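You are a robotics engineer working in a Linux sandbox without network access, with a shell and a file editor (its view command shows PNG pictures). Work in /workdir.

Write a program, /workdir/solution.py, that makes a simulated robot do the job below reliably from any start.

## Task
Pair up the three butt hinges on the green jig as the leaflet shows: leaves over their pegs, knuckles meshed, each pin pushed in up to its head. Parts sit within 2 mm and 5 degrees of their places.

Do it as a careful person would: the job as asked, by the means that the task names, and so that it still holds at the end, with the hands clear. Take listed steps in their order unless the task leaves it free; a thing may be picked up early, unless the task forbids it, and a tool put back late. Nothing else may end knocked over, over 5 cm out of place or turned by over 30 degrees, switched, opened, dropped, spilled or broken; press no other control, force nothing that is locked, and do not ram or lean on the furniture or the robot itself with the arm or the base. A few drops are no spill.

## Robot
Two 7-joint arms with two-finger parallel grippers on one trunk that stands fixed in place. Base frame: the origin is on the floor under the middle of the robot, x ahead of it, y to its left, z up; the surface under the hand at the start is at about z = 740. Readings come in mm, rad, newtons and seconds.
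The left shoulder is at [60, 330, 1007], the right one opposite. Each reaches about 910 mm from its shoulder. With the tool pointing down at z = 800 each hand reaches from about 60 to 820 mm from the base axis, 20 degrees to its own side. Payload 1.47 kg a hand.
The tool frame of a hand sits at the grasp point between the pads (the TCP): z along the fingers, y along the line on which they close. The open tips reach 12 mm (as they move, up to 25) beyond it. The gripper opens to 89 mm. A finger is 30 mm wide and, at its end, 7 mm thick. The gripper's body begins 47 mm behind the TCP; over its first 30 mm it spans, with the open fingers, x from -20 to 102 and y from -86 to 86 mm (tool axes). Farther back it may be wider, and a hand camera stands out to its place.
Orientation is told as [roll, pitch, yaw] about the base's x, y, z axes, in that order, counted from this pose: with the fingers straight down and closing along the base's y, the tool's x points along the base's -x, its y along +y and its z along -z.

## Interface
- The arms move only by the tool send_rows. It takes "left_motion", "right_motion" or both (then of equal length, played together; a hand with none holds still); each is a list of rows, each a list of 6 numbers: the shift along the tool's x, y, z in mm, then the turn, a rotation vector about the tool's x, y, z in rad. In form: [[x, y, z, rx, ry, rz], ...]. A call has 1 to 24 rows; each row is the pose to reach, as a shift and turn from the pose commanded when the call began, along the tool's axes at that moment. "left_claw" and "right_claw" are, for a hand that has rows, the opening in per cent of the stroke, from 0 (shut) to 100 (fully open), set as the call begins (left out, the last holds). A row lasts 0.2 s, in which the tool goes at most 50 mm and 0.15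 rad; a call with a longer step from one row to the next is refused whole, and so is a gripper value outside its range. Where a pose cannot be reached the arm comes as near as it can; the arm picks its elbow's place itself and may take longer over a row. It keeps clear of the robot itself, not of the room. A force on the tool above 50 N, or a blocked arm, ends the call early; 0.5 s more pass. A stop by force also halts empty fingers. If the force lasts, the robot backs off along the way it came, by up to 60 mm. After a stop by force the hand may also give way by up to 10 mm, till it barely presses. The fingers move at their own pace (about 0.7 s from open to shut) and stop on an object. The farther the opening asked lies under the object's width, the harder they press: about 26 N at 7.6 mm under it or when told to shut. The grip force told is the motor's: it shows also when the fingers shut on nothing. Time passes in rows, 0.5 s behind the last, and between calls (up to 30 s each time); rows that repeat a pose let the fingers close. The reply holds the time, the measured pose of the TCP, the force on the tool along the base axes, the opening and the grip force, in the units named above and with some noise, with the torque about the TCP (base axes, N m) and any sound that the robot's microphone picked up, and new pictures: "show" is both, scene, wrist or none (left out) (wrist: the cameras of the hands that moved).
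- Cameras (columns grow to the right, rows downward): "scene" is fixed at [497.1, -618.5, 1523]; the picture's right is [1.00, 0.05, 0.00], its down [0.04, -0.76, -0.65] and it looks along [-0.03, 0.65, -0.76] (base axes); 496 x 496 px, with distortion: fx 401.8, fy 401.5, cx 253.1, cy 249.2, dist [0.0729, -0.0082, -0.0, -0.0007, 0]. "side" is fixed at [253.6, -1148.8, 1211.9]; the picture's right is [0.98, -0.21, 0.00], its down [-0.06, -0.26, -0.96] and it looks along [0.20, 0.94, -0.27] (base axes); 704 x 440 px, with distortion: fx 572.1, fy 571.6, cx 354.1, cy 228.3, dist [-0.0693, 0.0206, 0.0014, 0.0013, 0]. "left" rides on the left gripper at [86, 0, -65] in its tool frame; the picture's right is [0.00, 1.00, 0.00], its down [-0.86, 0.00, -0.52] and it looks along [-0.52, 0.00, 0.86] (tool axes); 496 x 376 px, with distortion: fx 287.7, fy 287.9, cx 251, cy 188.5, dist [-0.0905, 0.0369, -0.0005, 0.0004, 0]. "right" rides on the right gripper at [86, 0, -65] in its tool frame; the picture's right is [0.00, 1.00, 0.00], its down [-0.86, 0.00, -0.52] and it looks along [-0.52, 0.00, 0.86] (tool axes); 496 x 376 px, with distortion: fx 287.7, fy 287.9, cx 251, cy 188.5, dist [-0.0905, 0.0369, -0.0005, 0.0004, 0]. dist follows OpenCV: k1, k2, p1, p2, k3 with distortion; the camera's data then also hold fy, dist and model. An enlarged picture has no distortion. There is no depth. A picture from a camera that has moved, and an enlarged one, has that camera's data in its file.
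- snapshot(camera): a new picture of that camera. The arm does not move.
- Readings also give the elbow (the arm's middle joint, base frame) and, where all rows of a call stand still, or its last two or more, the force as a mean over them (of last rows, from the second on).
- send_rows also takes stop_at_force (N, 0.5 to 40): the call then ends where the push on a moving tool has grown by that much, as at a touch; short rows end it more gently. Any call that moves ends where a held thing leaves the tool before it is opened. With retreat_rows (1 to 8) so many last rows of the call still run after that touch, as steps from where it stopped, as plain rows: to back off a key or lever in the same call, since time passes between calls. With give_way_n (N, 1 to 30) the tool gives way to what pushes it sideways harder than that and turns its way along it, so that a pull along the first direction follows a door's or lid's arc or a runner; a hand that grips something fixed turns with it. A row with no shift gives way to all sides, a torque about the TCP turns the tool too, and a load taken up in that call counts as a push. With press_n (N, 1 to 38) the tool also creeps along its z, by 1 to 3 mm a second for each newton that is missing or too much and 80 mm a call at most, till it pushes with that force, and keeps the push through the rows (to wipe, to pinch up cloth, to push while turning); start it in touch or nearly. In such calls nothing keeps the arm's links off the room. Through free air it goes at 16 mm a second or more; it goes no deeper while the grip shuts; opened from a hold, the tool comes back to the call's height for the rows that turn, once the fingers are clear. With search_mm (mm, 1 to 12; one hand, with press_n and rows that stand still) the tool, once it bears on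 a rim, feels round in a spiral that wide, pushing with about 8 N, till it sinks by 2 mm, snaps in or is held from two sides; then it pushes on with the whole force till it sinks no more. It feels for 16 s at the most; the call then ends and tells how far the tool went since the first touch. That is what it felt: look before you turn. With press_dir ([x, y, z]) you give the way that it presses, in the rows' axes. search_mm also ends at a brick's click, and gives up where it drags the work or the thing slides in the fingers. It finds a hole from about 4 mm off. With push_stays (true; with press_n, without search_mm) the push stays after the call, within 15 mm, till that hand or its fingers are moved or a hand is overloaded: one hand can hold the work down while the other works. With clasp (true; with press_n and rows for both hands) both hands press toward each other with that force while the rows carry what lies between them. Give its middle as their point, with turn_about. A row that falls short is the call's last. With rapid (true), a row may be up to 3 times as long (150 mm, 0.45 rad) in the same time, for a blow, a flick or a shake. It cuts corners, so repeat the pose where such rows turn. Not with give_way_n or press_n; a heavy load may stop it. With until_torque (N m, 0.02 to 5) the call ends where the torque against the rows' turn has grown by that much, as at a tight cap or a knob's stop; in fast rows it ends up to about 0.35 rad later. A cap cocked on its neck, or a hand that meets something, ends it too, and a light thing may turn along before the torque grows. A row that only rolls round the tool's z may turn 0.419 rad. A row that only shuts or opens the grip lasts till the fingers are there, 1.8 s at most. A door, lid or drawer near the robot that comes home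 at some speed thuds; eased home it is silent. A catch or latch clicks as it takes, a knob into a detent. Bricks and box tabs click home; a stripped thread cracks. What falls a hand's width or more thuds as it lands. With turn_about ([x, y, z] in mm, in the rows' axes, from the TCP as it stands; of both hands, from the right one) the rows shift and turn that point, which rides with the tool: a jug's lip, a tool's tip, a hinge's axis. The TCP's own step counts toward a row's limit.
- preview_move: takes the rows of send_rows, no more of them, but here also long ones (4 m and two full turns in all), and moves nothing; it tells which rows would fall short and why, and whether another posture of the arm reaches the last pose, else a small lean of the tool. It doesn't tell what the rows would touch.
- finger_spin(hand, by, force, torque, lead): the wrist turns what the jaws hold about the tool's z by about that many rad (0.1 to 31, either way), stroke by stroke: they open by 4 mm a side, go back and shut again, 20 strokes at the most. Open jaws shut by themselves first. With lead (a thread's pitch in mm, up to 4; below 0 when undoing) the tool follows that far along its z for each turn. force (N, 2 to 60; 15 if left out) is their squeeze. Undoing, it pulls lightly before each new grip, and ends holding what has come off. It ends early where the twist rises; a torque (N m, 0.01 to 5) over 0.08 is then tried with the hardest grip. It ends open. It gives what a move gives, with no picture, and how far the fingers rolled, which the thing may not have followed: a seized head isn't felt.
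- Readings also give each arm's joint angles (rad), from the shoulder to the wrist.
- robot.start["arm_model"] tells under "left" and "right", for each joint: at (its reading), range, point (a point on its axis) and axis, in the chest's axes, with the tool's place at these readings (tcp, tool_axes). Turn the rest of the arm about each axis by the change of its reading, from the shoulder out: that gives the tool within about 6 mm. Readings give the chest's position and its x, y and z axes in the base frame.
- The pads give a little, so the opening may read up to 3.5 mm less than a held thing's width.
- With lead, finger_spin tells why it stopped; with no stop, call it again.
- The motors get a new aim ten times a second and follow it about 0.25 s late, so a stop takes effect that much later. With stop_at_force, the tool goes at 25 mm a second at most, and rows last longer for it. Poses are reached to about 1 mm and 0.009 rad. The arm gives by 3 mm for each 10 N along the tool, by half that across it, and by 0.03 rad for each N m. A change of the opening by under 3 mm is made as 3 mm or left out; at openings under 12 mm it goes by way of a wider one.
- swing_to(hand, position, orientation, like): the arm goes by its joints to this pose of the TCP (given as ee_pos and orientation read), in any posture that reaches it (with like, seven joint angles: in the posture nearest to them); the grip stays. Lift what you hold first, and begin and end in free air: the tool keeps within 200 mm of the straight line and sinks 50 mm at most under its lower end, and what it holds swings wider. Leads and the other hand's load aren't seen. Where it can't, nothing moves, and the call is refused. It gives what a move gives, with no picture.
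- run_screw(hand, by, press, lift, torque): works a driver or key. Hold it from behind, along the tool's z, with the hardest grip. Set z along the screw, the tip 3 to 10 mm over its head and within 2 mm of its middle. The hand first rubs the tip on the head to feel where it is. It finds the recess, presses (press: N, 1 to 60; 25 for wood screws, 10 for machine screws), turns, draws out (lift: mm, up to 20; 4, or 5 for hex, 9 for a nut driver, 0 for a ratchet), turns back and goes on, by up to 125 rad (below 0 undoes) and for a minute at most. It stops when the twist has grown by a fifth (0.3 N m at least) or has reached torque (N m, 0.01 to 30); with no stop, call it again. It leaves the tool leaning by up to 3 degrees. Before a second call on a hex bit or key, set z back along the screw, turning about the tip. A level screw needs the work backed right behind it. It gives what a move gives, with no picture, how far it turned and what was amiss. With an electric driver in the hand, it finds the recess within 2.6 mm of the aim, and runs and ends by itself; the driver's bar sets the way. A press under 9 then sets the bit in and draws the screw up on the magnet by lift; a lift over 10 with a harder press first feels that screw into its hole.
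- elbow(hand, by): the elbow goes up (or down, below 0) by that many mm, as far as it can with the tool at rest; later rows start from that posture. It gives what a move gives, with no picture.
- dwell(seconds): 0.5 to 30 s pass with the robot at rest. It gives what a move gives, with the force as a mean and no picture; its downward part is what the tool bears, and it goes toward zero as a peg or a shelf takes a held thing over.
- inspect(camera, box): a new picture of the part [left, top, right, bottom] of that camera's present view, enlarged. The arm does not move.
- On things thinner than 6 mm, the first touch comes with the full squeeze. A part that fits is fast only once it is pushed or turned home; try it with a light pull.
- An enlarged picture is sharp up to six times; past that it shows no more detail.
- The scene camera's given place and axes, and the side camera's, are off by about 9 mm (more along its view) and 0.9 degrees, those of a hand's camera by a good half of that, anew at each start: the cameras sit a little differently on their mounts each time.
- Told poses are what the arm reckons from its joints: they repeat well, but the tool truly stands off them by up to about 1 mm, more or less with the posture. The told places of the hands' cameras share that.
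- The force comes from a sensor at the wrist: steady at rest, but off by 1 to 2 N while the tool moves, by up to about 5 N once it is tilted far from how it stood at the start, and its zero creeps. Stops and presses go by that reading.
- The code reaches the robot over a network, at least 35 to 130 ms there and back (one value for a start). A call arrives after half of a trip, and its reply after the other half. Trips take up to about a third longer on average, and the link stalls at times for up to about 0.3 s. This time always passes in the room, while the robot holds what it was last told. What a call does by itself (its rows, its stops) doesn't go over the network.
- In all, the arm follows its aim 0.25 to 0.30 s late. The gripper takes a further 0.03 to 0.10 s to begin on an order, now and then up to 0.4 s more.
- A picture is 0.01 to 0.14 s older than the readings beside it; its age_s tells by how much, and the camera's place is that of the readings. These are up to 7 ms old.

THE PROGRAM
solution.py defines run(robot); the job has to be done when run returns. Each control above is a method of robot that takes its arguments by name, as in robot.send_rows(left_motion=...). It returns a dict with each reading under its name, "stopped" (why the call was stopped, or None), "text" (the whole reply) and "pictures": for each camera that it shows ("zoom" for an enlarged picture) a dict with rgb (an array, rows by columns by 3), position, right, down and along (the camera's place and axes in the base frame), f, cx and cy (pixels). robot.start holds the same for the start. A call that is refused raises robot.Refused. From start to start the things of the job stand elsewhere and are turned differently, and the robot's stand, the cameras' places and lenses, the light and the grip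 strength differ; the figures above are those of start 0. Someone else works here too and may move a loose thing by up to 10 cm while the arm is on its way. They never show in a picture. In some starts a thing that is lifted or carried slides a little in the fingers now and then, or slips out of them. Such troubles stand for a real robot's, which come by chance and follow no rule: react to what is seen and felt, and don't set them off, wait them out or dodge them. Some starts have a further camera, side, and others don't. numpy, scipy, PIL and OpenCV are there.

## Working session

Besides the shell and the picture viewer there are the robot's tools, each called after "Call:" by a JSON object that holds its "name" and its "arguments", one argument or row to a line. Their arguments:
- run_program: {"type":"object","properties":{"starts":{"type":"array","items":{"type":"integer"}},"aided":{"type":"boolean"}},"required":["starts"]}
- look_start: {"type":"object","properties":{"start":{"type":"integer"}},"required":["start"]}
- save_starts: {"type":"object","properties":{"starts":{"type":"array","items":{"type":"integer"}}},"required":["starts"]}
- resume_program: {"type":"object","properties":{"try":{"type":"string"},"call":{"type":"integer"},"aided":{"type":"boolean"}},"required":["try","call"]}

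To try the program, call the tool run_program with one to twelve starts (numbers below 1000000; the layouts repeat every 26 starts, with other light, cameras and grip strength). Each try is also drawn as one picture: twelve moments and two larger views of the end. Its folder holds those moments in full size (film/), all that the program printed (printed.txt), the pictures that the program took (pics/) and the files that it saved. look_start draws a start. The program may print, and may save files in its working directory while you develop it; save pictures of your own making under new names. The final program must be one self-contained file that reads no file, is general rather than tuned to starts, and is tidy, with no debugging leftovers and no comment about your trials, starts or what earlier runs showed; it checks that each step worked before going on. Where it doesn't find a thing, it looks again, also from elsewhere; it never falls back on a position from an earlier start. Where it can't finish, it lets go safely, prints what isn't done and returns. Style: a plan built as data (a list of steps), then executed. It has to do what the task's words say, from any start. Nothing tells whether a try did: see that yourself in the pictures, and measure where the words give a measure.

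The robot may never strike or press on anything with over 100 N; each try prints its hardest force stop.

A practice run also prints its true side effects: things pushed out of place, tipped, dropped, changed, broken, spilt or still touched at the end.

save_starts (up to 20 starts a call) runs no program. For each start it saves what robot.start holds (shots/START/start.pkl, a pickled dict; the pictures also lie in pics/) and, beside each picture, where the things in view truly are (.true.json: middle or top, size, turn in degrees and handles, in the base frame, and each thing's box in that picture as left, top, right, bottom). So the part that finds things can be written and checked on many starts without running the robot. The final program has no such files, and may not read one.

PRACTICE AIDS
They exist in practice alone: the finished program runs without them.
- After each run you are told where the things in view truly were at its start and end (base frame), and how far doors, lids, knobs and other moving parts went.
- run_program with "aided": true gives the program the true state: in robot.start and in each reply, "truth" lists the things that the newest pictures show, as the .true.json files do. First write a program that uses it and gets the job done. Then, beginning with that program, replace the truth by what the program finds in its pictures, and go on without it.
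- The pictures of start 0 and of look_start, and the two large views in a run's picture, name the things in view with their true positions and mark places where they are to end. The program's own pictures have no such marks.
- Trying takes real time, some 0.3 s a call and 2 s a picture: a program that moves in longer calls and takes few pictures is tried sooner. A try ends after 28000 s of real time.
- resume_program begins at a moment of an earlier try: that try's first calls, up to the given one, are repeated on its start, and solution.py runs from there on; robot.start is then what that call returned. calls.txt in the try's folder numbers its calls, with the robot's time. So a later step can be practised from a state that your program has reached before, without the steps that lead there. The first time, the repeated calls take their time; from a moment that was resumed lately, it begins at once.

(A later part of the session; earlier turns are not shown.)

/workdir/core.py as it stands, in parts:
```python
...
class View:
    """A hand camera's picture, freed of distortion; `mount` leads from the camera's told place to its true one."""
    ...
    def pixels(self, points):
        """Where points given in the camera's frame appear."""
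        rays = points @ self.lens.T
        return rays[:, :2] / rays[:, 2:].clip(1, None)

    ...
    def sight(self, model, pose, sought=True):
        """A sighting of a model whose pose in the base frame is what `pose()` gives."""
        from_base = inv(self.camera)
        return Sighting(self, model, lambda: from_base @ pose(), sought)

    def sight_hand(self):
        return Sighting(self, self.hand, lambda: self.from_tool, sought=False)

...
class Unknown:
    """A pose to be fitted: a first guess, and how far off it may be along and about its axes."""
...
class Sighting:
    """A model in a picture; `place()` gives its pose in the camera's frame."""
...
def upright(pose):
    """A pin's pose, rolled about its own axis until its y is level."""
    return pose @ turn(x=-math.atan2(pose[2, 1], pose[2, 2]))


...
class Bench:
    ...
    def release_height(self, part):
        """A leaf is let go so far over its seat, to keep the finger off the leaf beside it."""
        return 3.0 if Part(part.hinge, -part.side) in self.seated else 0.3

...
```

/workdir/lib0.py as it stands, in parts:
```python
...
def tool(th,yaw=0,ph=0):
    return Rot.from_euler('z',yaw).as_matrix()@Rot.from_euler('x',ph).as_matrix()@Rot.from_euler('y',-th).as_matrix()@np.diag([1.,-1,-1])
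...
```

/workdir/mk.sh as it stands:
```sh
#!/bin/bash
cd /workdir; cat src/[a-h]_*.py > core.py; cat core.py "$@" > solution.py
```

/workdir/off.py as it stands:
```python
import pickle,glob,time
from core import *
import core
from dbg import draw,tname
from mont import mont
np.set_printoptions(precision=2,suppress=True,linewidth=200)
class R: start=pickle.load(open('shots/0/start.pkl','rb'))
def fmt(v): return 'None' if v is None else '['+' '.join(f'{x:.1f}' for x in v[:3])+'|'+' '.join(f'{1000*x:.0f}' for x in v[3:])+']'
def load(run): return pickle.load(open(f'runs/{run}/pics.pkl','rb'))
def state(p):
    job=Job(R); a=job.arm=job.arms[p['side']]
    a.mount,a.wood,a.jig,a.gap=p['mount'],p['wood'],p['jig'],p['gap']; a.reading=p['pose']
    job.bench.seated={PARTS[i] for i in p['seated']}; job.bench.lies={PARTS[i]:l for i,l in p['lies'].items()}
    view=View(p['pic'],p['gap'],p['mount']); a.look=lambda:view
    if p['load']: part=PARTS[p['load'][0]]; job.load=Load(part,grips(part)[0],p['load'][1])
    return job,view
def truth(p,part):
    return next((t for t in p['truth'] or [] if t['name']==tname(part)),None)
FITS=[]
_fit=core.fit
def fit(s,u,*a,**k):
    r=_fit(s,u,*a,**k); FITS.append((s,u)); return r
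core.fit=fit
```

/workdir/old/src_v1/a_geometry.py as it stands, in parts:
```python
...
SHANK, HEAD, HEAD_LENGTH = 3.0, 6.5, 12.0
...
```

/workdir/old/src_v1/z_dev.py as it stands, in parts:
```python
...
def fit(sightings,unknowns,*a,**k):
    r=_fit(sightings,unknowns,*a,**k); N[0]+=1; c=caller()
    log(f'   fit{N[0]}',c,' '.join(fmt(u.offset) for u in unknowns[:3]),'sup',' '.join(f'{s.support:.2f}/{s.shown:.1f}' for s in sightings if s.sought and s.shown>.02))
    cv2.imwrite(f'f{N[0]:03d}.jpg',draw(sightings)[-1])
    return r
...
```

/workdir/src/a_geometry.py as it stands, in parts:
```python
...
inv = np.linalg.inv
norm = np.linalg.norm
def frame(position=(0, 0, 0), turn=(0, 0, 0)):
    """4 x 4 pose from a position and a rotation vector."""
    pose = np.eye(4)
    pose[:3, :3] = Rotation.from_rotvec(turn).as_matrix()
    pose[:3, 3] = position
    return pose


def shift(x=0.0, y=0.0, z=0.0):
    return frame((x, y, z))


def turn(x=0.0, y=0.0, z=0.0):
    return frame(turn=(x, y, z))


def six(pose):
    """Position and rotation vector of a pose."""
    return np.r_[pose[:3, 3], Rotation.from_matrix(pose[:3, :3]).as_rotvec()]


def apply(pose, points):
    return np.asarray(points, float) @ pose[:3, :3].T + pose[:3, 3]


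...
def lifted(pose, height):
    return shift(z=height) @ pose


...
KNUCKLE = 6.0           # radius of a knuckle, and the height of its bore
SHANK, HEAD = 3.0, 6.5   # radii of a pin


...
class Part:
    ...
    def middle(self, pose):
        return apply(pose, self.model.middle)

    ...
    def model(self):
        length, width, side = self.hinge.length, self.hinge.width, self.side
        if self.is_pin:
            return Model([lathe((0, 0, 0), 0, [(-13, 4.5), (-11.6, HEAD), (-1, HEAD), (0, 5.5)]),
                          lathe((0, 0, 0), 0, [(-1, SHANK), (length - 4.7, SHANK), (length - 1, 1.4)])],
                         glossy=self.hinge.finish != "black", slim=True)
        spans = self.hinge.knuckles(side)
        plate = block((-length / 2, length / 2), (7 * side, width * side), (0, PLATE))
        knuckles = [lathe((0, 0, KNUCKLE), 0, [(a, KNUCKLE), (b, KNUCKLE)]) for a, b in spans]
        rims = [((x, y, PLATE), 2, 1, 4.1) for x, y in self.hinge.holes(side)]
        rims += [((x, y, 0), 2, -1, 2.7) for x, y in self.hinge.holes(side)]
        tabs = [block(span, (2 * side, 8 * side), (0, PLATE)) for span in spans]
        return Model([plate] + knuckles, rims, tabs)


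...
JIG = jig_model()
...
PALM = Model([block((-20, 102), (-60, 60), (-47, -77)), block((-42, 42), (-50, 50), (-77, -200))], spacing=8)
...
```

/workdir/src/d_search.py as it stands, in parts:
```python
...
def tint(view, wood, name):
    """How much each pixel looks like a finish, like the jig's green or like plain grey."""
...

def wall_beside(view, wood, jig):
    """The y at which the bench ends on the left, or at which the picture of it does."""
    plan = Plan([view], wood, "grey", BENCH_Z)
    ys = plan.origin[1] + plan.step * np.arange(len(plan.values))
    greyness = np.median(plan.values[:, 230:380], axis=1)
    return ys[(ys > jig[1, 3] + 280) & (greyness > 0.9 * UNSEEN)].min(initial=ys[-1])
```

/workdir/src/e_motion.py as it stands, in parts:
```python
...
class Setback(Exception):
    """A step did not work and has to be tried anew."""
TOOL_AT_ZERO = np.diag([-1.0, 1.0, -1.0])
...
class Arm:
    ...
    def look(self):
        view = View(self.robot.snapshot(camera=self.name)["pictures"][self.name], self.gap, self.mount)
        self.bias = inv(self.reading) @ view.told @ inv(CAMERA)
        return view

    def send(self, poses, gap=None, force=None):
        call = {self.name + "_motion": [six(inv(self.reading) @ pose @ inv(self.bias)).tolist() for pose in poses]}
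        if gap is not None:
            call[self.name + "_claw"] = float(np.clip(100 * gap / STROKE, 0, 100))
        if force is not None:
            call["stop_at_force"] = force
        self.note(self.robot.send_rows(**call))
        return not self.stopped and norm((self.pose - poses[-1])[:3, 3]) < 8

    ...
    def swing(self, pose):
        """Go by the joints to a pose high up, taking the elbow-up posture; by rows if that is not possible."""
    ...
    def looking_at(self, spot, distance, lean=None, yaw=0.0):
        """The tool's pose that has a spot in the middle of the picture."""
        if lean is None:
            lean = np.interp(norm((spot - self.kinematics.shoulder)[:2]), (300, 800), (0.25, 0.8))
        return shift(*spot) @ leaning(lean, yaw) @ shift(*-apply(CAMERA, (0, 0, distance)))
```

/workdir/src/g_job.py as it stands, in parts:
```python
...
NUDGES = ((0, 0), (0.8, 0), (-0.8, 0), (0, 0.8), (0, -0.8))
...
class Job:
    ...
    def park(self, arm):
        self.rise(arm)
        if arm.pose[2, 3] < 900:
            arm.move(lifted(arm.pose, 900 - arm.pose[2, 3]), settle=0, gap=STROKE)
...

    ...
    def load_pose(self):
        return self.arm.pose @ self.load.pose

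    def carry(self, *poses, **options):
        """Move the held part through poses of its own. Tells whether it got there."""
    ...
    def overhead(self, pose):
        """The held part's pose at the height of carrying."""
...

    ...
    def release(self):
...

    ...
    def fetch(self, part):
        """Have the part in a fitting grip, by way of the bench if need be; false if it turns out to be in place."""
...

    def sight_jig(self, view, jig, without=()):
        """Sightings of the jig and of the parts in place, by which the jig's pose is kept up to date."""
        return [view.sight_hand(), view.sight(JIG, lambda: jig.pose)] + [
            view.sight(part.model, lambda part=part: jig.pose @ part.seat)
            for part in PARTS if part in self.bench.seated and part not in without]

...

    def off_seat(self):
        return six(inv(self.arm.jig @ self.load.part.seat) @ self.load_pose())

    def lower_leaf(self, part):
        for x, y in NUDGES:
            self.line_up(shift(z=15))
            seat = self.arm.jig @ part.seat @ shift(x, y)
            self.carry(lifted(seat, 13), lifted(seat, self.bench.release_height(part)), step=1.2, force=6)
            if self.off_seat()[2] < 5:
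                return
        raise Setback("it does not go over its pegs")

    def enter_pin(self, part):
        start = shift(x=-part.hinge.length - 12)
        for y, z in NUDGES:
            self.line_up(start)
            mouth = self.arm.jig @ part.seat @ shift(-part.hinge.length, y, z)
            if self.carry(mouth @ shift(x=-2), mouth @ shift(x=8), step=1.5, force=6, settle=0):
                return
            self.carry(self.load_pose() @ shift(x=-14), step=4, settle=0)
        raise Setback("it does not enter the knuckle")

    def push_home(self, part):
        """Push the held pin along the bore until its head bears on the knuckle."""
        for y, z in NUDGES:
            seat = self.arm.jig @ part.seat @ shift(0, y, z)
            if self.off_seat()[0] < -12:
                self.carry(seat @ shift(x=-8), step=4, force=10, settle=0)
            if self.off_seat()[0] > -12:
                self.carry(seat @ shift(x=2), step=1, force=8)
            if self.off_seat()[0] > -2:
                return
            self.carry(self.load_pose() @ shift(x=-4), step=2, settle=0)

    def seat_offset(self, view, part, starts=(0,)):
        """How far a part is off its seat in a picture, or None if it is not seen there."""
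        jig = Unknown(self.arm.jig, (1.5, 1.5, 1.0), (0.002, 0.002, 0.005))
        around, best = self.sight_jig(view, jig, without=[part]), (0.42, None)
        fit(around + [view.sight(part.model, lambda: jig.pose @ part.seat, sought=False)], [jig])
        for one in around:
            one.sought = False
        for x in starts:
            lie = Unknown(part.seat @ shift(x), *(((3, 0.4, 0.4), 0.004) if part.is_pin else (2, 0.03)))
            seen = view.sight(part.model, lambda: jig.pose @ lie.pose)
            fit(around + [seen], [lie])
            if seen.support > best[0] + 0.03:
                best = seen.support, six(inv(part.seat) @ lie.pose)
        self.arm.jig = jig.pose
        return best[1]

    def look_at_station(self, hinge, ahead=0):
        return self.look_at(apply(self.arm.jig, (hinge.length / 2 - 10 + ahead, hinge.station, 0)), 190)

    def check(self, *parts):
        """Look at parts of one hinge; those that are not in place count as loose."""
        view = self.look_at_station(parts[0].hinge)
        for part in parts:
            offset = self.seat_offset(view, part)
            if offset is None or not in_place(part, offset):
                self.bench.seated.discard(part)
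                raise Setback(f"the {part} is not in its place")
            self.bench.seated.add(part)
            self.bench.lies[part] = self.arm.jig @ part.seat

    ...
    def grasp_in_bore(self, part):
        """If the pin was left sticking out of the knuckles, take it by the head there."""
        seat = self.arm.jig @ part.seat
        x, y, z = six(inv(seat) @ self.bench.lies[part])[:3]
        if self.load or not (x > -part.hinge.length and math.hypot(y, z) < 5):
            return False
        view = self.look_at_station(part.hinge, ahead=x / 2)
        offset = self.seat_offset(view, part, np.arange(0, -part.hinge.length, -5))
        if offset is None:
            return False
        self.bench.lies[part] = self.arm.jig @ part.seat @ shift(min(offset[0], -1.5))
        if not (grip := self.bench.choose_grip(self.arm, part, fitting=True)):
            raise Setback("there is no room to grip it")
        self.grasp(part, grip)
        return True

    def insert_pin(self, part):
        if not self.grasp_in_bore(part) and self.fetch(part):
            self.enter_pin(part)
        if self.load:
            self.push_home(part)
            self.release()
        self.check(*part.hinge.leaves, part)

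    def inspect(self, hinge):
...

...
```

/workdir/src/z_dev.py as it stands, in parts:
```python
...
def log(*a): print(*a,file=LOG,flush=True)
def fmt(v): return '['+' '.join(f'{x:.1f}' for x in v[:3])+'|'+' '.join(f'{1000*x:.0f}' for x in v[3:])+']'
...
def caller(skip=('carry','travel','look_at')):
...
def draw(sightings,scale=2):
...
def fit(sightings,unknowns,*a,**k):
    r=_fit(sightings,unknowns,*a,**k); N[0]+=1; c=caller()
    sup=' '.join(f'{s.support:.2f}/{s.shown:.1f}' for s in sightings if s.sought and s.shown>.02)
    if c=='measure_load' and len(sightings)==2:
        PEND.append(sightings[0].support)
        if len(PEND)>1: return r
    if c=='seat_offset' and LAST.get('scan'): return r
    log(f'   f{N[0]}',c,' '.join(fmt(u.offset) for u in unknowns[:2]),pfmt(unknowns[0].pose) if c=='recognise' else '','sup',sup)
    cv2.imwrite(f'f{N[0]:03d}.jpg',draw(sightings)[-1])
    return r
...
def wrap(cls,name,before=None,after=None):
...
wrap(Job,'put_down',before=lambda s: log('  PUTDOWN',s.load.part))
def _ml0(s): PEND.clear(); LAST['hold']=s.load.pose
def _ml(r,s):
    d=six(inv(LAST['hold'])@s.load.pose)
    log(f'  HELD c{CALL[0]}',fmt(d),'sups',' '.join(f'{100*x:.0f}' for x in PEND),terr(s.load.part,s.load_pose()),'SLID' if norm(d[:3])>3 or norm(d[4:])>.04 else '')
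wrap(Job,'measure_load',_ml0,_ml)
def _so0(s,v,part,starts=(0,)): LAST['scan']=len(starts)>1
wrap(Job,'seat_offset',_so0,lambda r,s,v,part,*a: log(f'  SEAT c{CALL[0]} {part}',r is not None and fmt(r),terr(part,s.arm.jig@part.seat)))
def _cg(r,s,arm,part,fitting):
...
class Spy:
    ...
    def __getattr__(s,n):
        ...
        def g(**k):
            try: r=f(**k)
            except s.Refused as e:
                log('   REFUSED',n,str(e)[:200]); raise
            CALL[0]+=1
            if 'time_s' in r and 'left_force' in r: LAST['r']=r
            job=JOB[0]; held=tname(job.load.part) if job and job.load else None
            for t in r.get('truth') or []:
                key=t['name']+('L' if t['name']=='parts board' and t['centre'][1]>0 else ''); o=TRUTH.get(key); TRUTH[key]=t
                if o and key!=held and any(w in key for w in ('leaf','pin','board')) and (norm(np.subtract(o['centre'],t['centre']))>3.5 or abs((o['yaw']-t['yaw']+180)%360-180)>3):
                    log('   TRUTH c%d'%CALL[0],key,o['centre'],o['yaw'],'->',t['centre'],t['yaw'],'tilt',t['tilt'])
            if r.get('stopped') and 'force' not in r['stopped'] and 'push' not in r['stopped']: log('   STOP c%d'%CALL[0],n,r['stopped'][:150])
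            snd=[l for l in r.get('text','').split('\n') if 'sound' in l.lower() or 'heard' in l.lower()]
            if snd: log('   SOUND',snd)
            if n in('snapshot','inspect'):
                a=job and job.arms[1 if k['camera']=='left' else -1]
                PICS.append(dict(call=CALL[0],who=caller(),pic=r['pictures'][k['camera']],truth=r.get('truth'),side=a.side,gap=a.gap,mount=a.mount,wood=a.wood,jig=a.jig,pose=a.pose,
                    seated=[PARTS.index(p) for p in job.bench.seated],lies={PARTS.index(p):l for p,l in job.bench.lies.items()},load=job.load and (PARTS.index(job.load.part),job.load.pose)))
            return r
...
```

```bash
cd /workdir && python3 - <<'E'
p='src/e_motion.py'; s=open(p).read()
s=s.replace('''    def send(self''','''    def look_closer(self):
        """The middle of the camera's view, enlarged."""
        rows, columns = self.robot.start["pictures"][self.name]["rgb"].shape[:2]
        box = [columns // 4, rows // 4, 3 * columns // 4, 3 * rows // 4]
        return View(self.robot.inspect(camera=self.name, box=box)["pictures"]["zoom"], self.gap, self.mount)

    def send(self''')
open(p,'w').write(s)

p='src/d_search.py'; s=open(p).read()
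s=s.replace('''def wall_beside(''','''def sticking_out(view, wood, pin, seat):
    """How far the pin's colour reaches out from the mouth of its hinge."""
    reach = np.arange(1.0, pin.hinge.length + 25)
    line = [view.pixels(apply(inv(view.camera) @ seat, np.c_[-reach, 0 * reach + y, 0 * reach + SHANK])) for y in (-1.5, 0, 1.5)]
    values = cv2.remap(tint(view, wood, pin.hinge.finish), np.float32(line), None, cv2.INTER_LINEAR).mean(0)
    return np.r_[0, np.cumsum(values - 0.45)].argmax()


def wall_beside(''')
open(p,'w').write(s)

p='src/g_job.py'; s=open(p).read()
a=s.index('    def sight_jig('); b=s.index('    def off_seat(')
s=s[:a]+'''    def sight_jig(self, arm, view, without=None):
        """The jig's pose as an unknown, and the sightings of it and of the parts in place that tell it."""
        jig = Unknown(arm.jig, (1.5, 1.5, 1.0), (0.002, 0.002, 0.005))
        return jig, [view.sight_hand(), view.sight(JIG, lambda: jig.pose)] + [
            view.sight(part.model, lambda part=part: jig.pose @ part.seat)
            for part in PARTS if part in self.bench.seated and part != without]

    def measure_load(self, helper):
        """See how the part sits in the fingers, where it may have slid, and where the jig is from here."""
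        arm, load, view = self.arm, self.load, self.arm.look()
        jig, around = self.sight_jig(arm, view)
        jigs, cameras = [jig], [(view, lambda: view.from_tool)]
        if helper:
            beside = helper.look_closer()
            same_jig, more = self.sight_jig(helper, beside)
            jigs.append(same_jig)
            cameras.append((beside, lambda: inv(beside.camera) @ same_jig.pose @ inv(jig.pose) @ arm.pose))
            around += more + [Sighting(beside, model, cameras[1][1], sought=False) for model in (view.hand, PALM)]

        def sight_load(hold, sought=True):
            return [Sighting(one, load.part.model, lambda tool=tool: tool() @ hold.pose, sought) for one, tool in cameras]

        fit(around + sight_load(load, sought=False), jigs)
        hands, best = [one for one in around if not one.sought], (0.42, None)
        for slide, swivel in product((0, -5, 5), (0, 0.12, -0.12) if helper else (0,)):
            hold = Unknown(load.pose @ shift(x=slide) @ turn(y=swivel), (3, 1, 2), (0.03, 0.06, 0.02))
            seen = sight_load(hold)
            fit(seen + hands, [hold])
            if (support := np.mean([one.support for one in seen])) > best[0] + 0.03:
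                best = support, hold
        if (hold := best[1]) is None:
            raise Setback("it is not clearly seen in the fingers")
        fit(around + sight_load(hold), jigs + [hold], (3, 2))
        arm.jig = jig.pose
        load.pose = inv(arm.pose) @ upright(arm.pose @ hold.pose) if load.part.is_pin else hold.pose

    def line_up(self, offset, helper=None):
        """Bring the held part to an offset from its seat, by sight."""
        place = self.load.part.seat @ offset
        for attempt in range(5):
            self.measure_load(helper)
            error = six(inv(self.arm.jig @ place) @ self.load_pose())
            if norm(error[:3]) < 2 and norm(error[3:]) < 0.025:
                return
            self.carry(self.arm.jig @ place, step=10, settle=3)
        raise Setback("it does not line up")

'''+s[b:]
a=s.index('    def lower_leaf('); b=s.index('    def push_home(')
s=s[:a]+'''    def lower_leaf(self, part):
        self.carry(self.overhead(self.arm.jig @ part.seat), step=25)
        for x, y in NUDGES:
            self.line_up(shift(z=15))
            seat = self.arm.jig @ part.seat @ shift(x, y)
            self.carry(lifted(seat, 13), lifted(seat, self.bench.release_height(part)), step=1.2, force=6)
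            if self.off_seat()[2] < 5.5:
                return
            self.carry(lifted(self.load_pose(), 15 - self.off_seat()[2]), step=3)
        raise Setback("it does not go over its pegs")

    def enter_pin(self, part):
        """Bring the pin's tip into the first knuckle, while the other hand's camera watches from the side."""
        helper, start = self.arms[-self.arm.side], shift(x=-part.hinge.length - 12)
        self.carry(self.overhead(self.arm.jig @ part.seat @ start), step=25)
        helper.swing(helper.looking_at(apply(helper.jig @ part.seat, (-30, 0, 5)), 300, -0.25, helper.side * math.pi / 2))
        try:
            for y, z in NUDGES:
                self.line_up(start, helper)
                mouth = self.arm.jig @ part.seat @ shift(-part.hinge.length, 1.5 * y, 1.5 * z)
                if self.carry(mouth @ shift(x=-2), mouth @ shift(x=9), step=1.5, force=6, settle=0):
                    return self.push_home(part)
                self.carry(self.load_pose() @ shift(x=-12 - part.hinge.length - self.off_seat()[0]), step=4)
            raise Setback("it does not enter the knuckle")
        finally:
            self.park(helper)

'''+s[b:]
a=s.index('    def seat_offset('); b=s.index('    def look_at_station(')
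s=s[:a]+'''    def seat_offset(self, view, part):
        """How far a part is off its seat in a picture, or None if it is not seen there."""
        jig, around = self.sight_jig(self.arm, view, without=part)
        fit(around + [view.sight(part.model, lambda: jig.pose @ part.seat, sought=False)], [jig])
        self.arm.jig = jig.pose
        if not part.is_pin:
            lie = Unknown(part.seat, 2, 0.03)
        elif (reach := sticking_out(view, self.arm.wood, part, jig.pose @ part.seat)) > 8:
            lie = Unknown(part.seat @ shift(x=HEAD_LENGTH - reach), (2, 0.4, 0.4), 0.004)
        else:
            return None
        seen = view.sight(part.model, lambda: jig.pose @ lie.pose)
        for one in around:
            one.sought = False
        fit(around + [seen], [lie], (4, 3, 2, 2) if part.is_pin else (8, 6, 4, 3, 2, 2))
        return six(inv(part.seat) @ lie.pose) if seen.support > (0.25 if part.is_pin else 0.5) else None

'''+s[b:]
s=s.replace("self.seat_offset(view, part, np.arange(0, -part.hinge.length, -5))","self.seat_offset(view, part)")
s=s.replace('''        if not self.grasp_in_bore(part) and self.fetch(part):
            self.enter_pin(part)
        if self.load:
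            self.push_home(part)
            self.release()
''','''        if self.grasp_in_bore(part):
            self.push_home(part)
        elif self.fetch(part):
            self.enter_pin(part)
        if self.load:
            self.release()
''')
open(p,'w').write(s)
p='src/a_geometry.py'; s=open(p).read()
s=s.replace("SHANK, HEAD = 3.0, 6.5   # radii of a pin","SHANK, HEAD = 3.0, 6.5  # radii of a pin\nHEAD_LENGTH = 13.0").replace("[(-13, 4.5)","[(-HEAD_LENGTH, 4.5)")
open(p,'w').write(s)

p='src/z_dev.py'; s=open(p).read()
s=s.replace('''    if c=='measure_load' and len(sightings)==2:
        PEND.append(sightings[0].support)
        if len(PEND)>1: return r
    if c=='seat_offset' and LAST.get('scan'): return r
''','''    if c=='measure_load' and not a:
        if unknowns[0].spread[0]==3: PEND.append(np.mean([s.support for s in sightings if s.sought]))
        return r
    if c=='seat_offset' and unknowns[0].spread[0]==1.5: return r
''')
s=s.replace("for u in unknowns[:2])","for u in unknowns[:3])").replace("draw(sightings)[-1])","np.hstack([i[:752] for i in draw(sightings)[-2:]]) if c=='measure_load' else draw(sightings)[-1])")
s=s.replace("def _ml0(s):","def _ml0(s,h):").replace("def _ml(r,s):","def _ml(r,s,h):")
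s=s.replace("def _so0(s,v,part,starts=(0,)): LAST['scan']=len(starts)>1\nwrap(Job,'seat_offset',_so0,","wrap(Job,'seat_offset',None,")
s=s.replace('''            if r.get('stopped') and''','''            if held in TRUTH and 'left_force' in r and r.get('truth') and any(t['name']==held for t in r['truth']):
                a=job.arm; P=frame(r[a.name+'_ee_pos']); P[:3,:3]=Rotation.from_euler('xyz',r[a.name+'_orientation']).as_matrix()@TOOL_AT_ZERO
                t=TRUTH[held]; c=apply(inv(P),t['centre']); o=LAST.get('inhand')
                if o and o[0] is job.load and norm(c-o[1])>2.6: log('   SLIDE c%d'%CALL[0],caller(()),held,(P[:3,:3]@(c-o[1])).round(1),'tilt',o[2],'->',t['tilt'],'at',t['centre'],'gap',r[a.name+'_finger_gap'])
                LAST['inhand']=job.load,c,t['tilt']
            if r.get('stopped') and''')
s=s.replace("pic=r['pictures'][k['camera']]","pic=r['pictures'].get('zoom') or r['pictures'][k['camera']]")
open(p,'w').write(s)
E
./mk.sh src/z_dev.py
cat > t1.py <<'E'
from off import *
import sys
for run in sys.argv[1:]:
    for p in load(run):
        if p['who']!='look_at_station': continue
        job,view=state(p)
        for part in PARTS[2::3]:
            q=view.pixels(apply(inv(view.camera)@p['jig']@part.seat,[(0,0,0)]))[0]
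            if abs(q[0]-248)>40: continue
            t=truth(p,part); d=np.array(t['centre'])-part.middle(p['jig']@part.seat) if t else None
            o=job.seat_offset(view,part); s=FITS[-1][0][-1]
            print(run,p['call'],part,'true',None if d is None else d.round(0),sticking_out(view,p['wood'],part,p['jig']@part.seat),fmt(o)[:16],f'{s.support:.2f}')
E
python3 t1.py 014_start3 014_start4 014_start5 014_start8 | cut -c5- | awk 'NR<22 || NR%3==0'
```

```text
start3 46 steel pin true [  44. -344.  -14.] 0 None 0.00
start3 70 steel pin true [  44. -344.  -15.] 0 None 0.00
start3 99 steel pin true [-0.  0. -1.] 12 [0.5 -0.1 -0.0|- 0.65
start3 125 brass pin true [  50. -297.  -15.] 0 None 0.00
start3 149 brass pin true [  50. -297.  -15.] 0 None 0.00
start3 174 brass pin true [-0.  1. -0.] 13 [0.1 -0.1 -0.0|0 0.93
start3 198 black pin true [  55. -249.  -14.] 0 None 0.00
start3 222 black pin true [  55. -250.  -15.] 0 None 0.00
start3 245 black pin true [-0.  1. -0.] 13 [-0.1 -0.0 -0.0| 0.92
start3 247 steel pin true [-1.  1. -0.] 13 [0.4 -0.1 -0.0|0 0.72
start3 249 brass pin true [-1.  1. -1.] 12 [-0.0 -0.0 -0.0| 0.97
start3 251 brass pin true [-1.  1. -0.] 13 [-0.0 -0.0 -0.0| 0.98
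start3 262 brass pin true [-0.  1.  0.] 12 [0.4 0.0 0.0|0 0 0.95
start3 264 brass pin true [-0.  1. -0.] 12 [0.4 -0.0 0.0|0  0.97
start4 46 steel pin true [ -35. -321.  -14.] 0 None 0.00
start4 70 steel pin true [ -36. -321.  -15.] 0 None 0.00
start4 178 steel pin true [-0.  0. -1.] 13 [0.4 0.2 0.0|-0  0.65
start4 180 steel pin true [-0.  0. -0.] 13 [0.3 -0.0 0.0|0  0.41
start4 233 steel pin true [-1.  0. -0.] 13 [0.3 0.1 0.0|0 0 0.38
start4 290 steel pin true [-1.  0.  0.] 13 [0.2 0.1 0.0|0 0 0.48
start4 343 steel pin true [-1.  0.  0.] 13 [0.2 0.2 0.0|-0  0.56
start5 48 steel pin true [  -4. -313.  -14.] 0 None 0.00
start5 135 steel pin true [-1. -0. -1.] 13 [0.1 0.1 -0.0|-0 0.50
start5 293 steel pin true [-1.  1. -0.] 13 [0.0 0.2 0.0|-0  0.47
start8 70 steel pin true [  27. -303.  -15.] 1 None 0.00
start8 135 steel pin true [-1.  1. -0.] 13 [-0.0 -0.2 0.0|0 0.47
start8 267 steel pin true [-1.  1. -0.] 13 [0.0 -0.2 0.0|0  0.50
```

Call:
{"name": "run_program", "arguments": {
  "starts": [0,1,4,5,8],
  "aided": true
}}

```text
start 0: the program ran to its end; ended at 145 s after 90 calls; force stops 0; side effects: bh steel pin is still touched; picture: runs/017_start0/film.png
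truly, at the start (base frame, mm): steel three-knuckle leaf middle [378.0, 135.0, 768.0], turned 61.0 degrees; steel two-knuckle leaf middle [466.0, -189.0, 768.0], turned -123.0 degrees; steel button-head pin middle [690.0, -162.0, 765.0], turned -94.0 degrees; brass three-knuckle leaf middle [448.0, 260.0, 768.0], turned 61.0 degrees; brass two-knuckle leaf middle [426.0, -249.0, 768.0], turned -123.0 degrees; brass button-head pin middle [681.0, -212.0, 765.0], turned -94.0 degrees; black three-knuckle leaf middle [413.0, 198.0, 768.0], turned 61.0 degrees; black two-knuckle leaf middle [505.0, -129.0, 768.0], turned -123.0 degrees; black button-head pin middle [671.0, -261.0, 765.0], turned -94.0 degrees; parts board middle [466.0, -189.0, 751.0], turned -123.0 degrees; parts board middle [413.0, 198.0, 751.0], turned -119.0 degrees; pin cradle middle [678.0, -211.0, 752.0], turned -94.0 degrees
truly, at the end (base frame, mm): steel three-knuckle leaf middle [664.0, 154.0, 780.0], turned 90.0 degrees; steel two-knuckle leaf middle [664.0, 122.0, 780.0], turned -90.0 degrees; steel button-head pin middle [544.0, 138.0, 805.0], turned -90.0 degrees; brass three-knuckle leaf middle [448.0, 260.0, 768.0], turned 61.0 degrees; brass two-knuckle leaf middle [426.0, -249.0, 768.0], turned -123.0 degrees; brass button-head pin middle [681.0, -212.0, 765.0], turned -94.0 degrees; black three-knuckle leaf middle [413.0, 198.0, 768.0], turned 61.0 degrees; black two-knuckle leaf middle [505.0, -129.0, 768.0], turned -123.0 degrees; black button-head pin middle [671.0, -261.0, 765.0], turned -94.0 degrees; parts board middle [413.0, 198.0, 751.0], turned -119.0 degrees; parts board middle [466.0, -189.0, 751.0], turned -123.0 degrees; pin cradle middle [678.0, -211.0, 752.0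], turned -94.0 degrees; leaflet middle [885.0, -21.0, 873.0], turned -81.0 degrees
EXC te(arrs, 1, dtype=dtype, casting=casting)
           ~~~~~~~~~~~~~~~^^^^^^^^^^^^^^^^^^^^^^^^^^^^^^^^^^^^^^^
ValueError: all the input array dimensions except for the concatenation axis must match exactly, but along dimension 0, the array at index 0 has size 752 and the array at index 1 has size 750

start 1: the program ran to its end; ended at 139 s after 86 calls; force stops 0; side effects: bh steel pin is still touched; picture: runs/017_start1/film.png
truly, at the start (base frame, mm): steel three-knuckle leaf middle [543.0, 152.0, 768.0], turned 82.0 degrees; steel two-knuckle leaf middle [578.0, -256.0, 768.0], turned -123.0 degrees; steel button-head pin middle [745.0, -251.0, 765.0], turned -90.0 degrees; brass three-knuckle leaf middle [564.0, 294.0, 768.0], turned 82.0 degrees; brass two-knuckle leaf middle [539.0, -317.0, 768.0], turned -123.0 degrees; brass button-head pin middle [739.0, -301.0, 765.0], turned -90.0 degrees; black three-knuckle leaf middle [554.0, 223.0, 768.0], turned 82.0 degrees; black two-knuckle leaf middle [617.0, -195.0, 768.0], turned -123.0 degrees; black button-head pin middle [733.0, -351.0, 765.0], turned -90.0 degrees; parts board middle [578.0, -256.0, 751.0], turned -123.0 degrees; parts board middle [554.0, 223.0, 751.0], turned -98.0 degrees; pin cradle middle [737.0, -300.0, 752.0], turned -90.0 degrees; grooved roller middle [579.0, -550.0, 748.0], turned -90.0 degrees; grooved roller middle [649.0, -595.0, 748.0], turned -90.0 degrees; grooved roller middle [564.0, -625.0, 748.0], turned -90.0 degrees; black slide block middle [739.0, -605.0, 754.0], turned -90.0 degrees
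truly, at the end (base frame, mm): steel three-knuckle leaf middle [714.0, 104.0, 780.0], turned 90.0 degrees; steel two-knuckle leaf middle [714.0, 72.0, 780.0], turned -90.0 degrees; steel button-head pin middle [595.0, 89.0, 803.0], turned -90.0 degrees; brass three-knuckle leaf middle [564.0, 294.0, 768.0], turned 82.0 degrees; brass two-knuckle leaf middle [539.0, -317.0, 768.0], turned -123.0 degrees; brass button-head pin middle [739.0, -301.0, 765.0], turned -90.0 degrees; black three-knuckle leaf middle [554.0, 223.0, 768.0], turned 82.0 degrees; black two-knuckle leaf middle [617.0, -195.0, 768.0], turned -123.0 degrees; black button-head pin middle [733.0, -351.0, 765.0], turned -90.0 degrees; parts board middle [554.0, 223.0, 751.0], turned -98.0 degrees; parts board middle [578.0, -256.0, 751.0], turned -123.0 degrees; leaflet middle [937.0, -78.0, 873.0], turned -95.0 degrees; pin cradle middle [737.0, -300.0, 752.0], turned -90.0 degrees
EXC te(arrs, 1, dtype=dtype, casting=casting)
           ~~~~~~~~~~~~~~~^^^^^^^^^^^^^^^^^^^^^^^^^^^^^^^^^^^^^^^
ValueError: all the input array dimensions except for the concatenation axis must match exactly, but along dimension 0, the array at index 0 has size 752 and the array at index 1 has size 750

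start 4: the program ran to its end; ended at 141 s after 86 calls; force stops 0; side effects: bh steel pin is still touched; picture: runs/017_start4/film.png
truly, at the start (base frame, mm): steel three-knuckle leaf middle [518.0, 31.0, 768.0], turned 100.0 degrees; steel two-knuckle leaf middle [453.0, -242.0, 768.0], turned -96.0 degrees; steel button-head pin middle [672.0, -284.0, 765.0], turned -64.0 degrees; brass three-knuckle leaf middle [493.0, 173.0, 768.0], turned 100.0 degrees; brass two-knuckle leaf middle [446.0, -313.0, 768.0], turned -96.0 degrees; brass button-head pin middle [688.0, -332.0, 765.0], turned -64.0 degrees; black three-knuckle leaf middle [505.0, 102.0, 768.0], turned 100.0 degrees; black two-knuckle leaf middle [460.0, -170.0, 768.0], turned -96.0 degrees; black button-head pin middle [705.0, -379.0, 765.0], turned -64.0 degrees; parts board middle [453.0, -242.0, 751.0], turned -96.0 degrees; parts board middle [505.0, 102.0, 751.0], turned -80.0 degrees; pin cradle middle [686.0, -332.0, 752.0], turned -64.0 degrees; grooved roller middle [579.0, -600.0, 748.0], turned -90.0 degrees
truly, at the end (base frame, mm): steel three-knuckle leaf middle [714.0, 54.0, 780.0], turned 90.0 degrees; steel two-knuckle leaf middle [714.0, 22.0, 780.0], turned -90.0 degrees; steel button-head pin middle [597.0, 38.0, 805.0], turned -90.0 degrees; brass three-knuckle leaf middle [493.0, 173.0, 768.0], turned 100.0 degrees; brass two-knuckle leaf middle [446.0, -313.0, 768.0], turned -96.0 degrees; brass button-head pin middle [688.0, -332.0, 765.0], turned -64.0 degrees; black three-knuckle leaf middle [505.0, 102.0, 768.0], turned 100.0 degrees; black two-knuckle leaf middle [460.0, -170.0, 768.0], turned -96.0 degrees; black button-head pin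 middle [705.0, -379.0, 765.0], turned -64.0 degrees; parts board middle [505.0, 102.0, 751.0], turned -80.0 degrees; parts board middle [453.0, -242.0, 751.0], turned -96.0 degrees; leaflet middle [924.0, -13.0, 873.0], turned -90.0 degrees; pin cradle middle [686.0, -332.0, 752.0], turned -64.0 degrees
EXC te(arrs, 1, dtype=dtype, casting=casting)
           ~~~~~~~~~~~~~~~^^^^^^^^^^^^^^^^^^^^^^^^^^^^^^^^^^^^^^^
ValueError: all the input array dimensions except for the concatenation axis must match exactly, but along dimension 0, the array at index 0 has size 752 and the array at index 1 has size 750

start 5: the program ran to its end; ended at 132 s after 86 calls; force stops 0; side effects: bh steel pin is still touched; picture: runs/017_start5/film.png
truly, at the start (base frame, mm): steel three-knuckle leaf middle [700.0, 321.0, 768.0], turned 70.0 degrees; steel two-knuckle leaf middle [600.0, -262.0, 768.0], turned -66.0 degrees; steel button-head pin middle [754.0, -176.0, 765.0], turned -90.0 degrees; brass three-knuckle leaf middle [749.0, 457.0, 768.0], turned 70.0 degrees; brass two-knuckle leaf middle [630.0, -328.0, 768.0], turned -66.0 degrees; brass button-head pin middle [749.0, -226.0, 765.0], turned -90.0 degrees; black three-knuckle leaf middle [724.0, 389.0, 768.0], turned 70.0 degrees; black two-knuckle leaf middle [571.0, -197.0, 768.0], turned -66.0 degrees; black button-head pin middle [743.0, -276.0, 765.0], turned -90.0 degrees; grooved roller middle [614.0, -575.0, 748.0], turned -90.0 degrees; grooved roller middle [619.0, -650.0, 748.0], turned -90.0 degrees; brass wire guide middle [609.0, -735.0, 756.0], turned -90.0 degrees; grooved roller middle [629.0, -500.0, 748.0], turned -90.0 degrees; brass wire guide middle [609.0, -830.0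, 756.0], turned -90.0 degrees; grooved roller middle [699.0, -545.0, 748.0], turned -90.0 degrees
truly, at the end (base frame, mm): steel three-knuckle leaf middle [764.0, 154.0, 780.0], turned 90.0 degrees; steel two-knuckle leaf middle [764.0, 122.0, 780.0], turned -90.0 degrees; steel button-head pin middle [644.0, 139.0, 801.0], turned -90.0 degrees; brass three-knuckle leaf middle [749.0, 457.0, 768.0], turned 70.0 degrees; brass two-knuckle leaf middle [630.0, -328.0, 768.0], turned -66.0 degrees; brass button-head pin middle [749.0, -226.0, 765.0], turned -90.0 degrees; black three-knuckle leaf middle [724.0, 389.0, 768.0], turned 70.0 degrees; black two-knuckle leaf middle [571.0, -197.0, 768.0], turned -66.0 degrees; black button-head pin middle [743.0, -276.0, 765.0], turned -90.0 degrees; parts board middle [724.0, 389.0, 751.0], turned -110.0 degrees; leaflet middle [948.0, 4.0, 873.0], turned -91.0 degrees; pin cradle middle [747.0, -225.0, 752.0], turned -90.0 degrees; parts board middle [600.0, -262.0, 751.0], turned -66.0 degrees
EXC te(arrs, 1, dtype=dtype, casting=casting)
           ~~~~~~~~~~~~~~~^^^^^^^^^^^^^^^^^^^^^^^^^^^^^^^^^^^^^^^
ValueError: all the input array dimensions except for the concatenation axis must match exactly, but along dimension 0, the array at index 0 has size 752 and the array at index 1 has size 750

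start 8: the program ran to its end; ended at 135 s after 86 calls; force stops 0; side effects: bh steel pin is still touched; picture: runs/017_start8/film.png
truly, at the start (base frame, mm): steel three-knuckle leaf middle [697.0, 195.0, 768.0], turned 90.0 degrees; steel two-knuckle leaf middle [577.0, -351.0, 768.0], turned -75.0 degrees; steel button-head pin middle [734.0, -266.0, 765.0], turned -83.0 degrees; brass three-knuckle leaf middle [696.0, 339.0, 768.0], turned 90.0 degrees; brass two-knuckle leaf middle [596.0, -421.0, 768.0], turned -75.0 degrees; brass button-head pin middle [734.0, -317.0, 765.0], turned -83.0 degrees; black three-knuckle leaf middle [696.0, 267.0, 768.0], turned 90.0 degrees; black two-knuckle leaf middle [558.0, -282.0, 768.0], turned -75.0 degrees; black button-head pin middle [735.0, -367.0, 765.0], turned -83.0 degrees; grooved roller middle [564.0, -675.0, 748.0], turned -90.0 degrees; grooved roller middle [579.0, -600.0, 748.0], turned -90.0 degrees; grooved roller middle [569.0, -750.0, 748.0], turned -90.0 degrees; parts board middle [696.0, 267.0, 751.0], turned -90.0 degrees; grooved roller middle [649.0, -645.0, 748.0], turned -90.0 degrees; grooved roller middle [654.0, -725.0, 748.0], turned -90.0 degrees
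truly, at the end (base frame, mm): steel three-knuckle leaf middle [714.0, 54.0, 780.0], turned 90.0 degrees; steel two-knuckle leaf middle [714.0, 22.0, 780.0], turned -90.0 degrees; steel button-head pin middle [596.0, 38.0, 804.0], turned -91.0 degrees; brass three-knuckle leaf middle [696.0, 339.0, 768.0], turned 90.0 degrees; brass two-knuckle leaf middle [596.0, -421.0, 768.0], turned -75.0 degrees; brass button-head pin middle [734.0, -317.0, 765.0], turned -83.0 degrees; black three-knuckle leaf middle [696.0, 267.0, 768.0], turned 90.0 degrees; black two-knuckle leaf middle [558.0, -282.0, 768.0], turned -75.0 degrees; black button-head pin middle [735.0, -367.0, 765.0], turned -83.0 degrees; parts board middle [696.0, 267.0, 751.0], turned -90.0 degrees; parts board middle [577.0, -351.0, 751.0], turned -75.0 degrees; pin cradle middle [732.0, -316.0, 752.0], turned -83.0 degrees; leaflet middle [935.0, -104.0, 873.0], turned -93.0 degrees
EXC te(arrs, 1, dtype=dtype, casting=casting)
           ~~~~~~~~~~~~~~~^^^^^^^^^^^^^^^^^^^^^^^^^^^^^^^^^^^^^^^
ValueError: all the input array dimensions except for the concatenation axis must match exactly, but along dimension 0, the array at index 0 has size 752 and the array at index 1 has size 750
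```

```bash
cd /workdir && sed -i 's/i\[:752\]/i[:740]/' src/z_dev.py && ./mk.sh src/z_dev.py && cat > sm.sh <<'E'
#!/bin/bash
# short summary of runs
cd /workdir; for d in "$@"; do for r in runs/${d}*; do echo "# $r"; grep -h "SETBACK\|SLID\|SHORT\|STOP\|TRUTH\|REFUSED\|SOUND\|PUTDOWN\|^END\|^FINAL\|Error" $r/dev.txt | cut -c1-${W:-190} | head -${N:-25}; done; done
E
chmod +x sm.sh; ./sm.sh 017 | grep -v Error
```

```text
# runs/017_start0
   SLIDE c70 release steel two-knuckle leaf [ 0. -0. -3.] tilt 0 -> 0 at [664.0, 122.0, 780.0] gap 55.6
END calls 90 t 144.8 cpu 23
FINAL 1.3 1.3 114.6 293.0 358.8 254.5 340.0 157.1 205.5
# runs/017_start1
   SLIDE c66 release steel two-knuckle leaf [ 0.2  0.1 -3.5] tilt 1 -> 0 at [714.0, 72.0, 780.0] gap 55.5
END calls 86 t 139.2 cpu 19
FINAL 0.9 0.9 115.0 324.2 337.8 293.4 351.5 113.3 246.0
# runs/017_start4
   SLIDE c66 release steel two-knuckle leaf [-0.  -0.  -3.9] tilt 0 -> 0 at [714.0, 22.0, 780.0] gap 55.5
END calls 86 t 141.3 cpu 20
FINAL 0.6 0.6 113.2 307.4 354.7 272.4 316.9 243.0 221.3
# runs/017_start5
   SLIDE c66 release steel two-knuckle leaf [-0.1  0.  -3. ] tilt 1 -> 0 at [764.0, 122.0, 780.0] gap 55.3
END calls 86 t 132.4 cpu 18
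FINAL 1.7 1.7 115.2 402.5 376.7 266.9 434.8 221.5 219.0
# runs/017_start8
   SLIDE c66 release steel two-knuckle leaf [ 0.3  0.1 -3.1] tilt 1 -> 0 at [714.0, 22.0, 780.0] gap 55.4
END calls 86 t 134.7 cpu 17
FINAL 0.9 0.8 113.7 385.7 363.5 258.8 413.0 181.4 212.6
```

Call:
{"name": "run_program", "arguments": {
  "starts": [5],
  "aided": true
}}

```text
start 5: the program ran to its end; ended at 507 s after 340 calls; force stops 0; side effects: none; picture: runs/018_start5/film.png
truly, at the start (base frame, mm): steel three-knuckle leaf middle [700.0, 321.0, 768.0], turned 70.0 degrees; steel two-knuckle leaf middle [600.0, -262.0, 768.0], turned -66.0 degrees; steel button-head pin middle [754.0, -176.0, 765.0], turned -90.0 degrees; brass three-knuckle leaf middle [749.0, 457.0, 768.0], turned 70.0 degrees; brass two-knuckle leaf middle [630.0, -328.0, 768.0], turned -66.0 degrees; brass button-head pin middle [749.0, -226.0, 765.0], turned -90.0 degrees; black three-knuckle leaf middle [724.0, 389.0, 768.0], turned 70.0 degrees; black two-knuckle leaf middle [571.0, -197.0, 768.0], turned -66.0 degrees; black button-head pin middle [743.0, -276.0, 765.0], turned -90.0 degrees; grooved roller middle [614.0, -575.0, 748.0], turned -90.0 degrees; grooved roller middle [619.0, -650.0, 748.0], turned -90.0 degrees; brass wire guide middle [609.0, -735.0, 756.0], turned -90.0 degrees; grooved roller middle [629.0, -500.0, 748.0], turned -90.0 degrees; brass wire guide middle [609.0, -830.0, 756.0], turned -90.0 degrees; grooved roller middle [699.0, -545.0, 748.0], turned -90.0 degrees
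truly, at the end (base frame, mm): steel three-knuckle leaf middle [764.0, 154.0, 780.0], turned 90.0 degrees; steel two-knuckle leaf middle [764.0, 122.0, 780.0], turned -90.0 degrees; steel button-head pin middle [757.0, 138.0, 780.0], turned -90.0 degrees; brass three-knuckle leaf middle [758.0, 54.0, 780.0], turned 90.0 degrees; brass two-knuckle leaf middle [758.0, 25.0, 780.0], turned -90.0 degrees; brass button-head pin middle [751.0, 40.0, 780.0], turned -90.0 degrees; black three-knuckle leaf middle [752.0, -45.0, 780.0], turned 90.0 degrees; black two-knuckle leaf middle [752.0, -71.0, 780.0], turned -90.0 degrees; black button-head pin middle [745.0, -58.0, 780.0], turned -90.0 degrees; parts board middle [600.0, -262.0, 751.0], turned -66.0 degrees; grooved roller middle [629.0, -500.0, 748.0], turned -90.0 degrees
Could not lay the black three-knuckle leaf over its pegs: it slipped out of the fingers.
Could not push the black pin in up to its head: the black pin is not in its place.
Could not push the black pin in up to its head: the black pin is not in its place.
Could not push the black pin in up to its head: the black pin is not in its place.
Could not push the black pin in up to its head: the black pin is not in its place.
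All three hinges are paired up.
```

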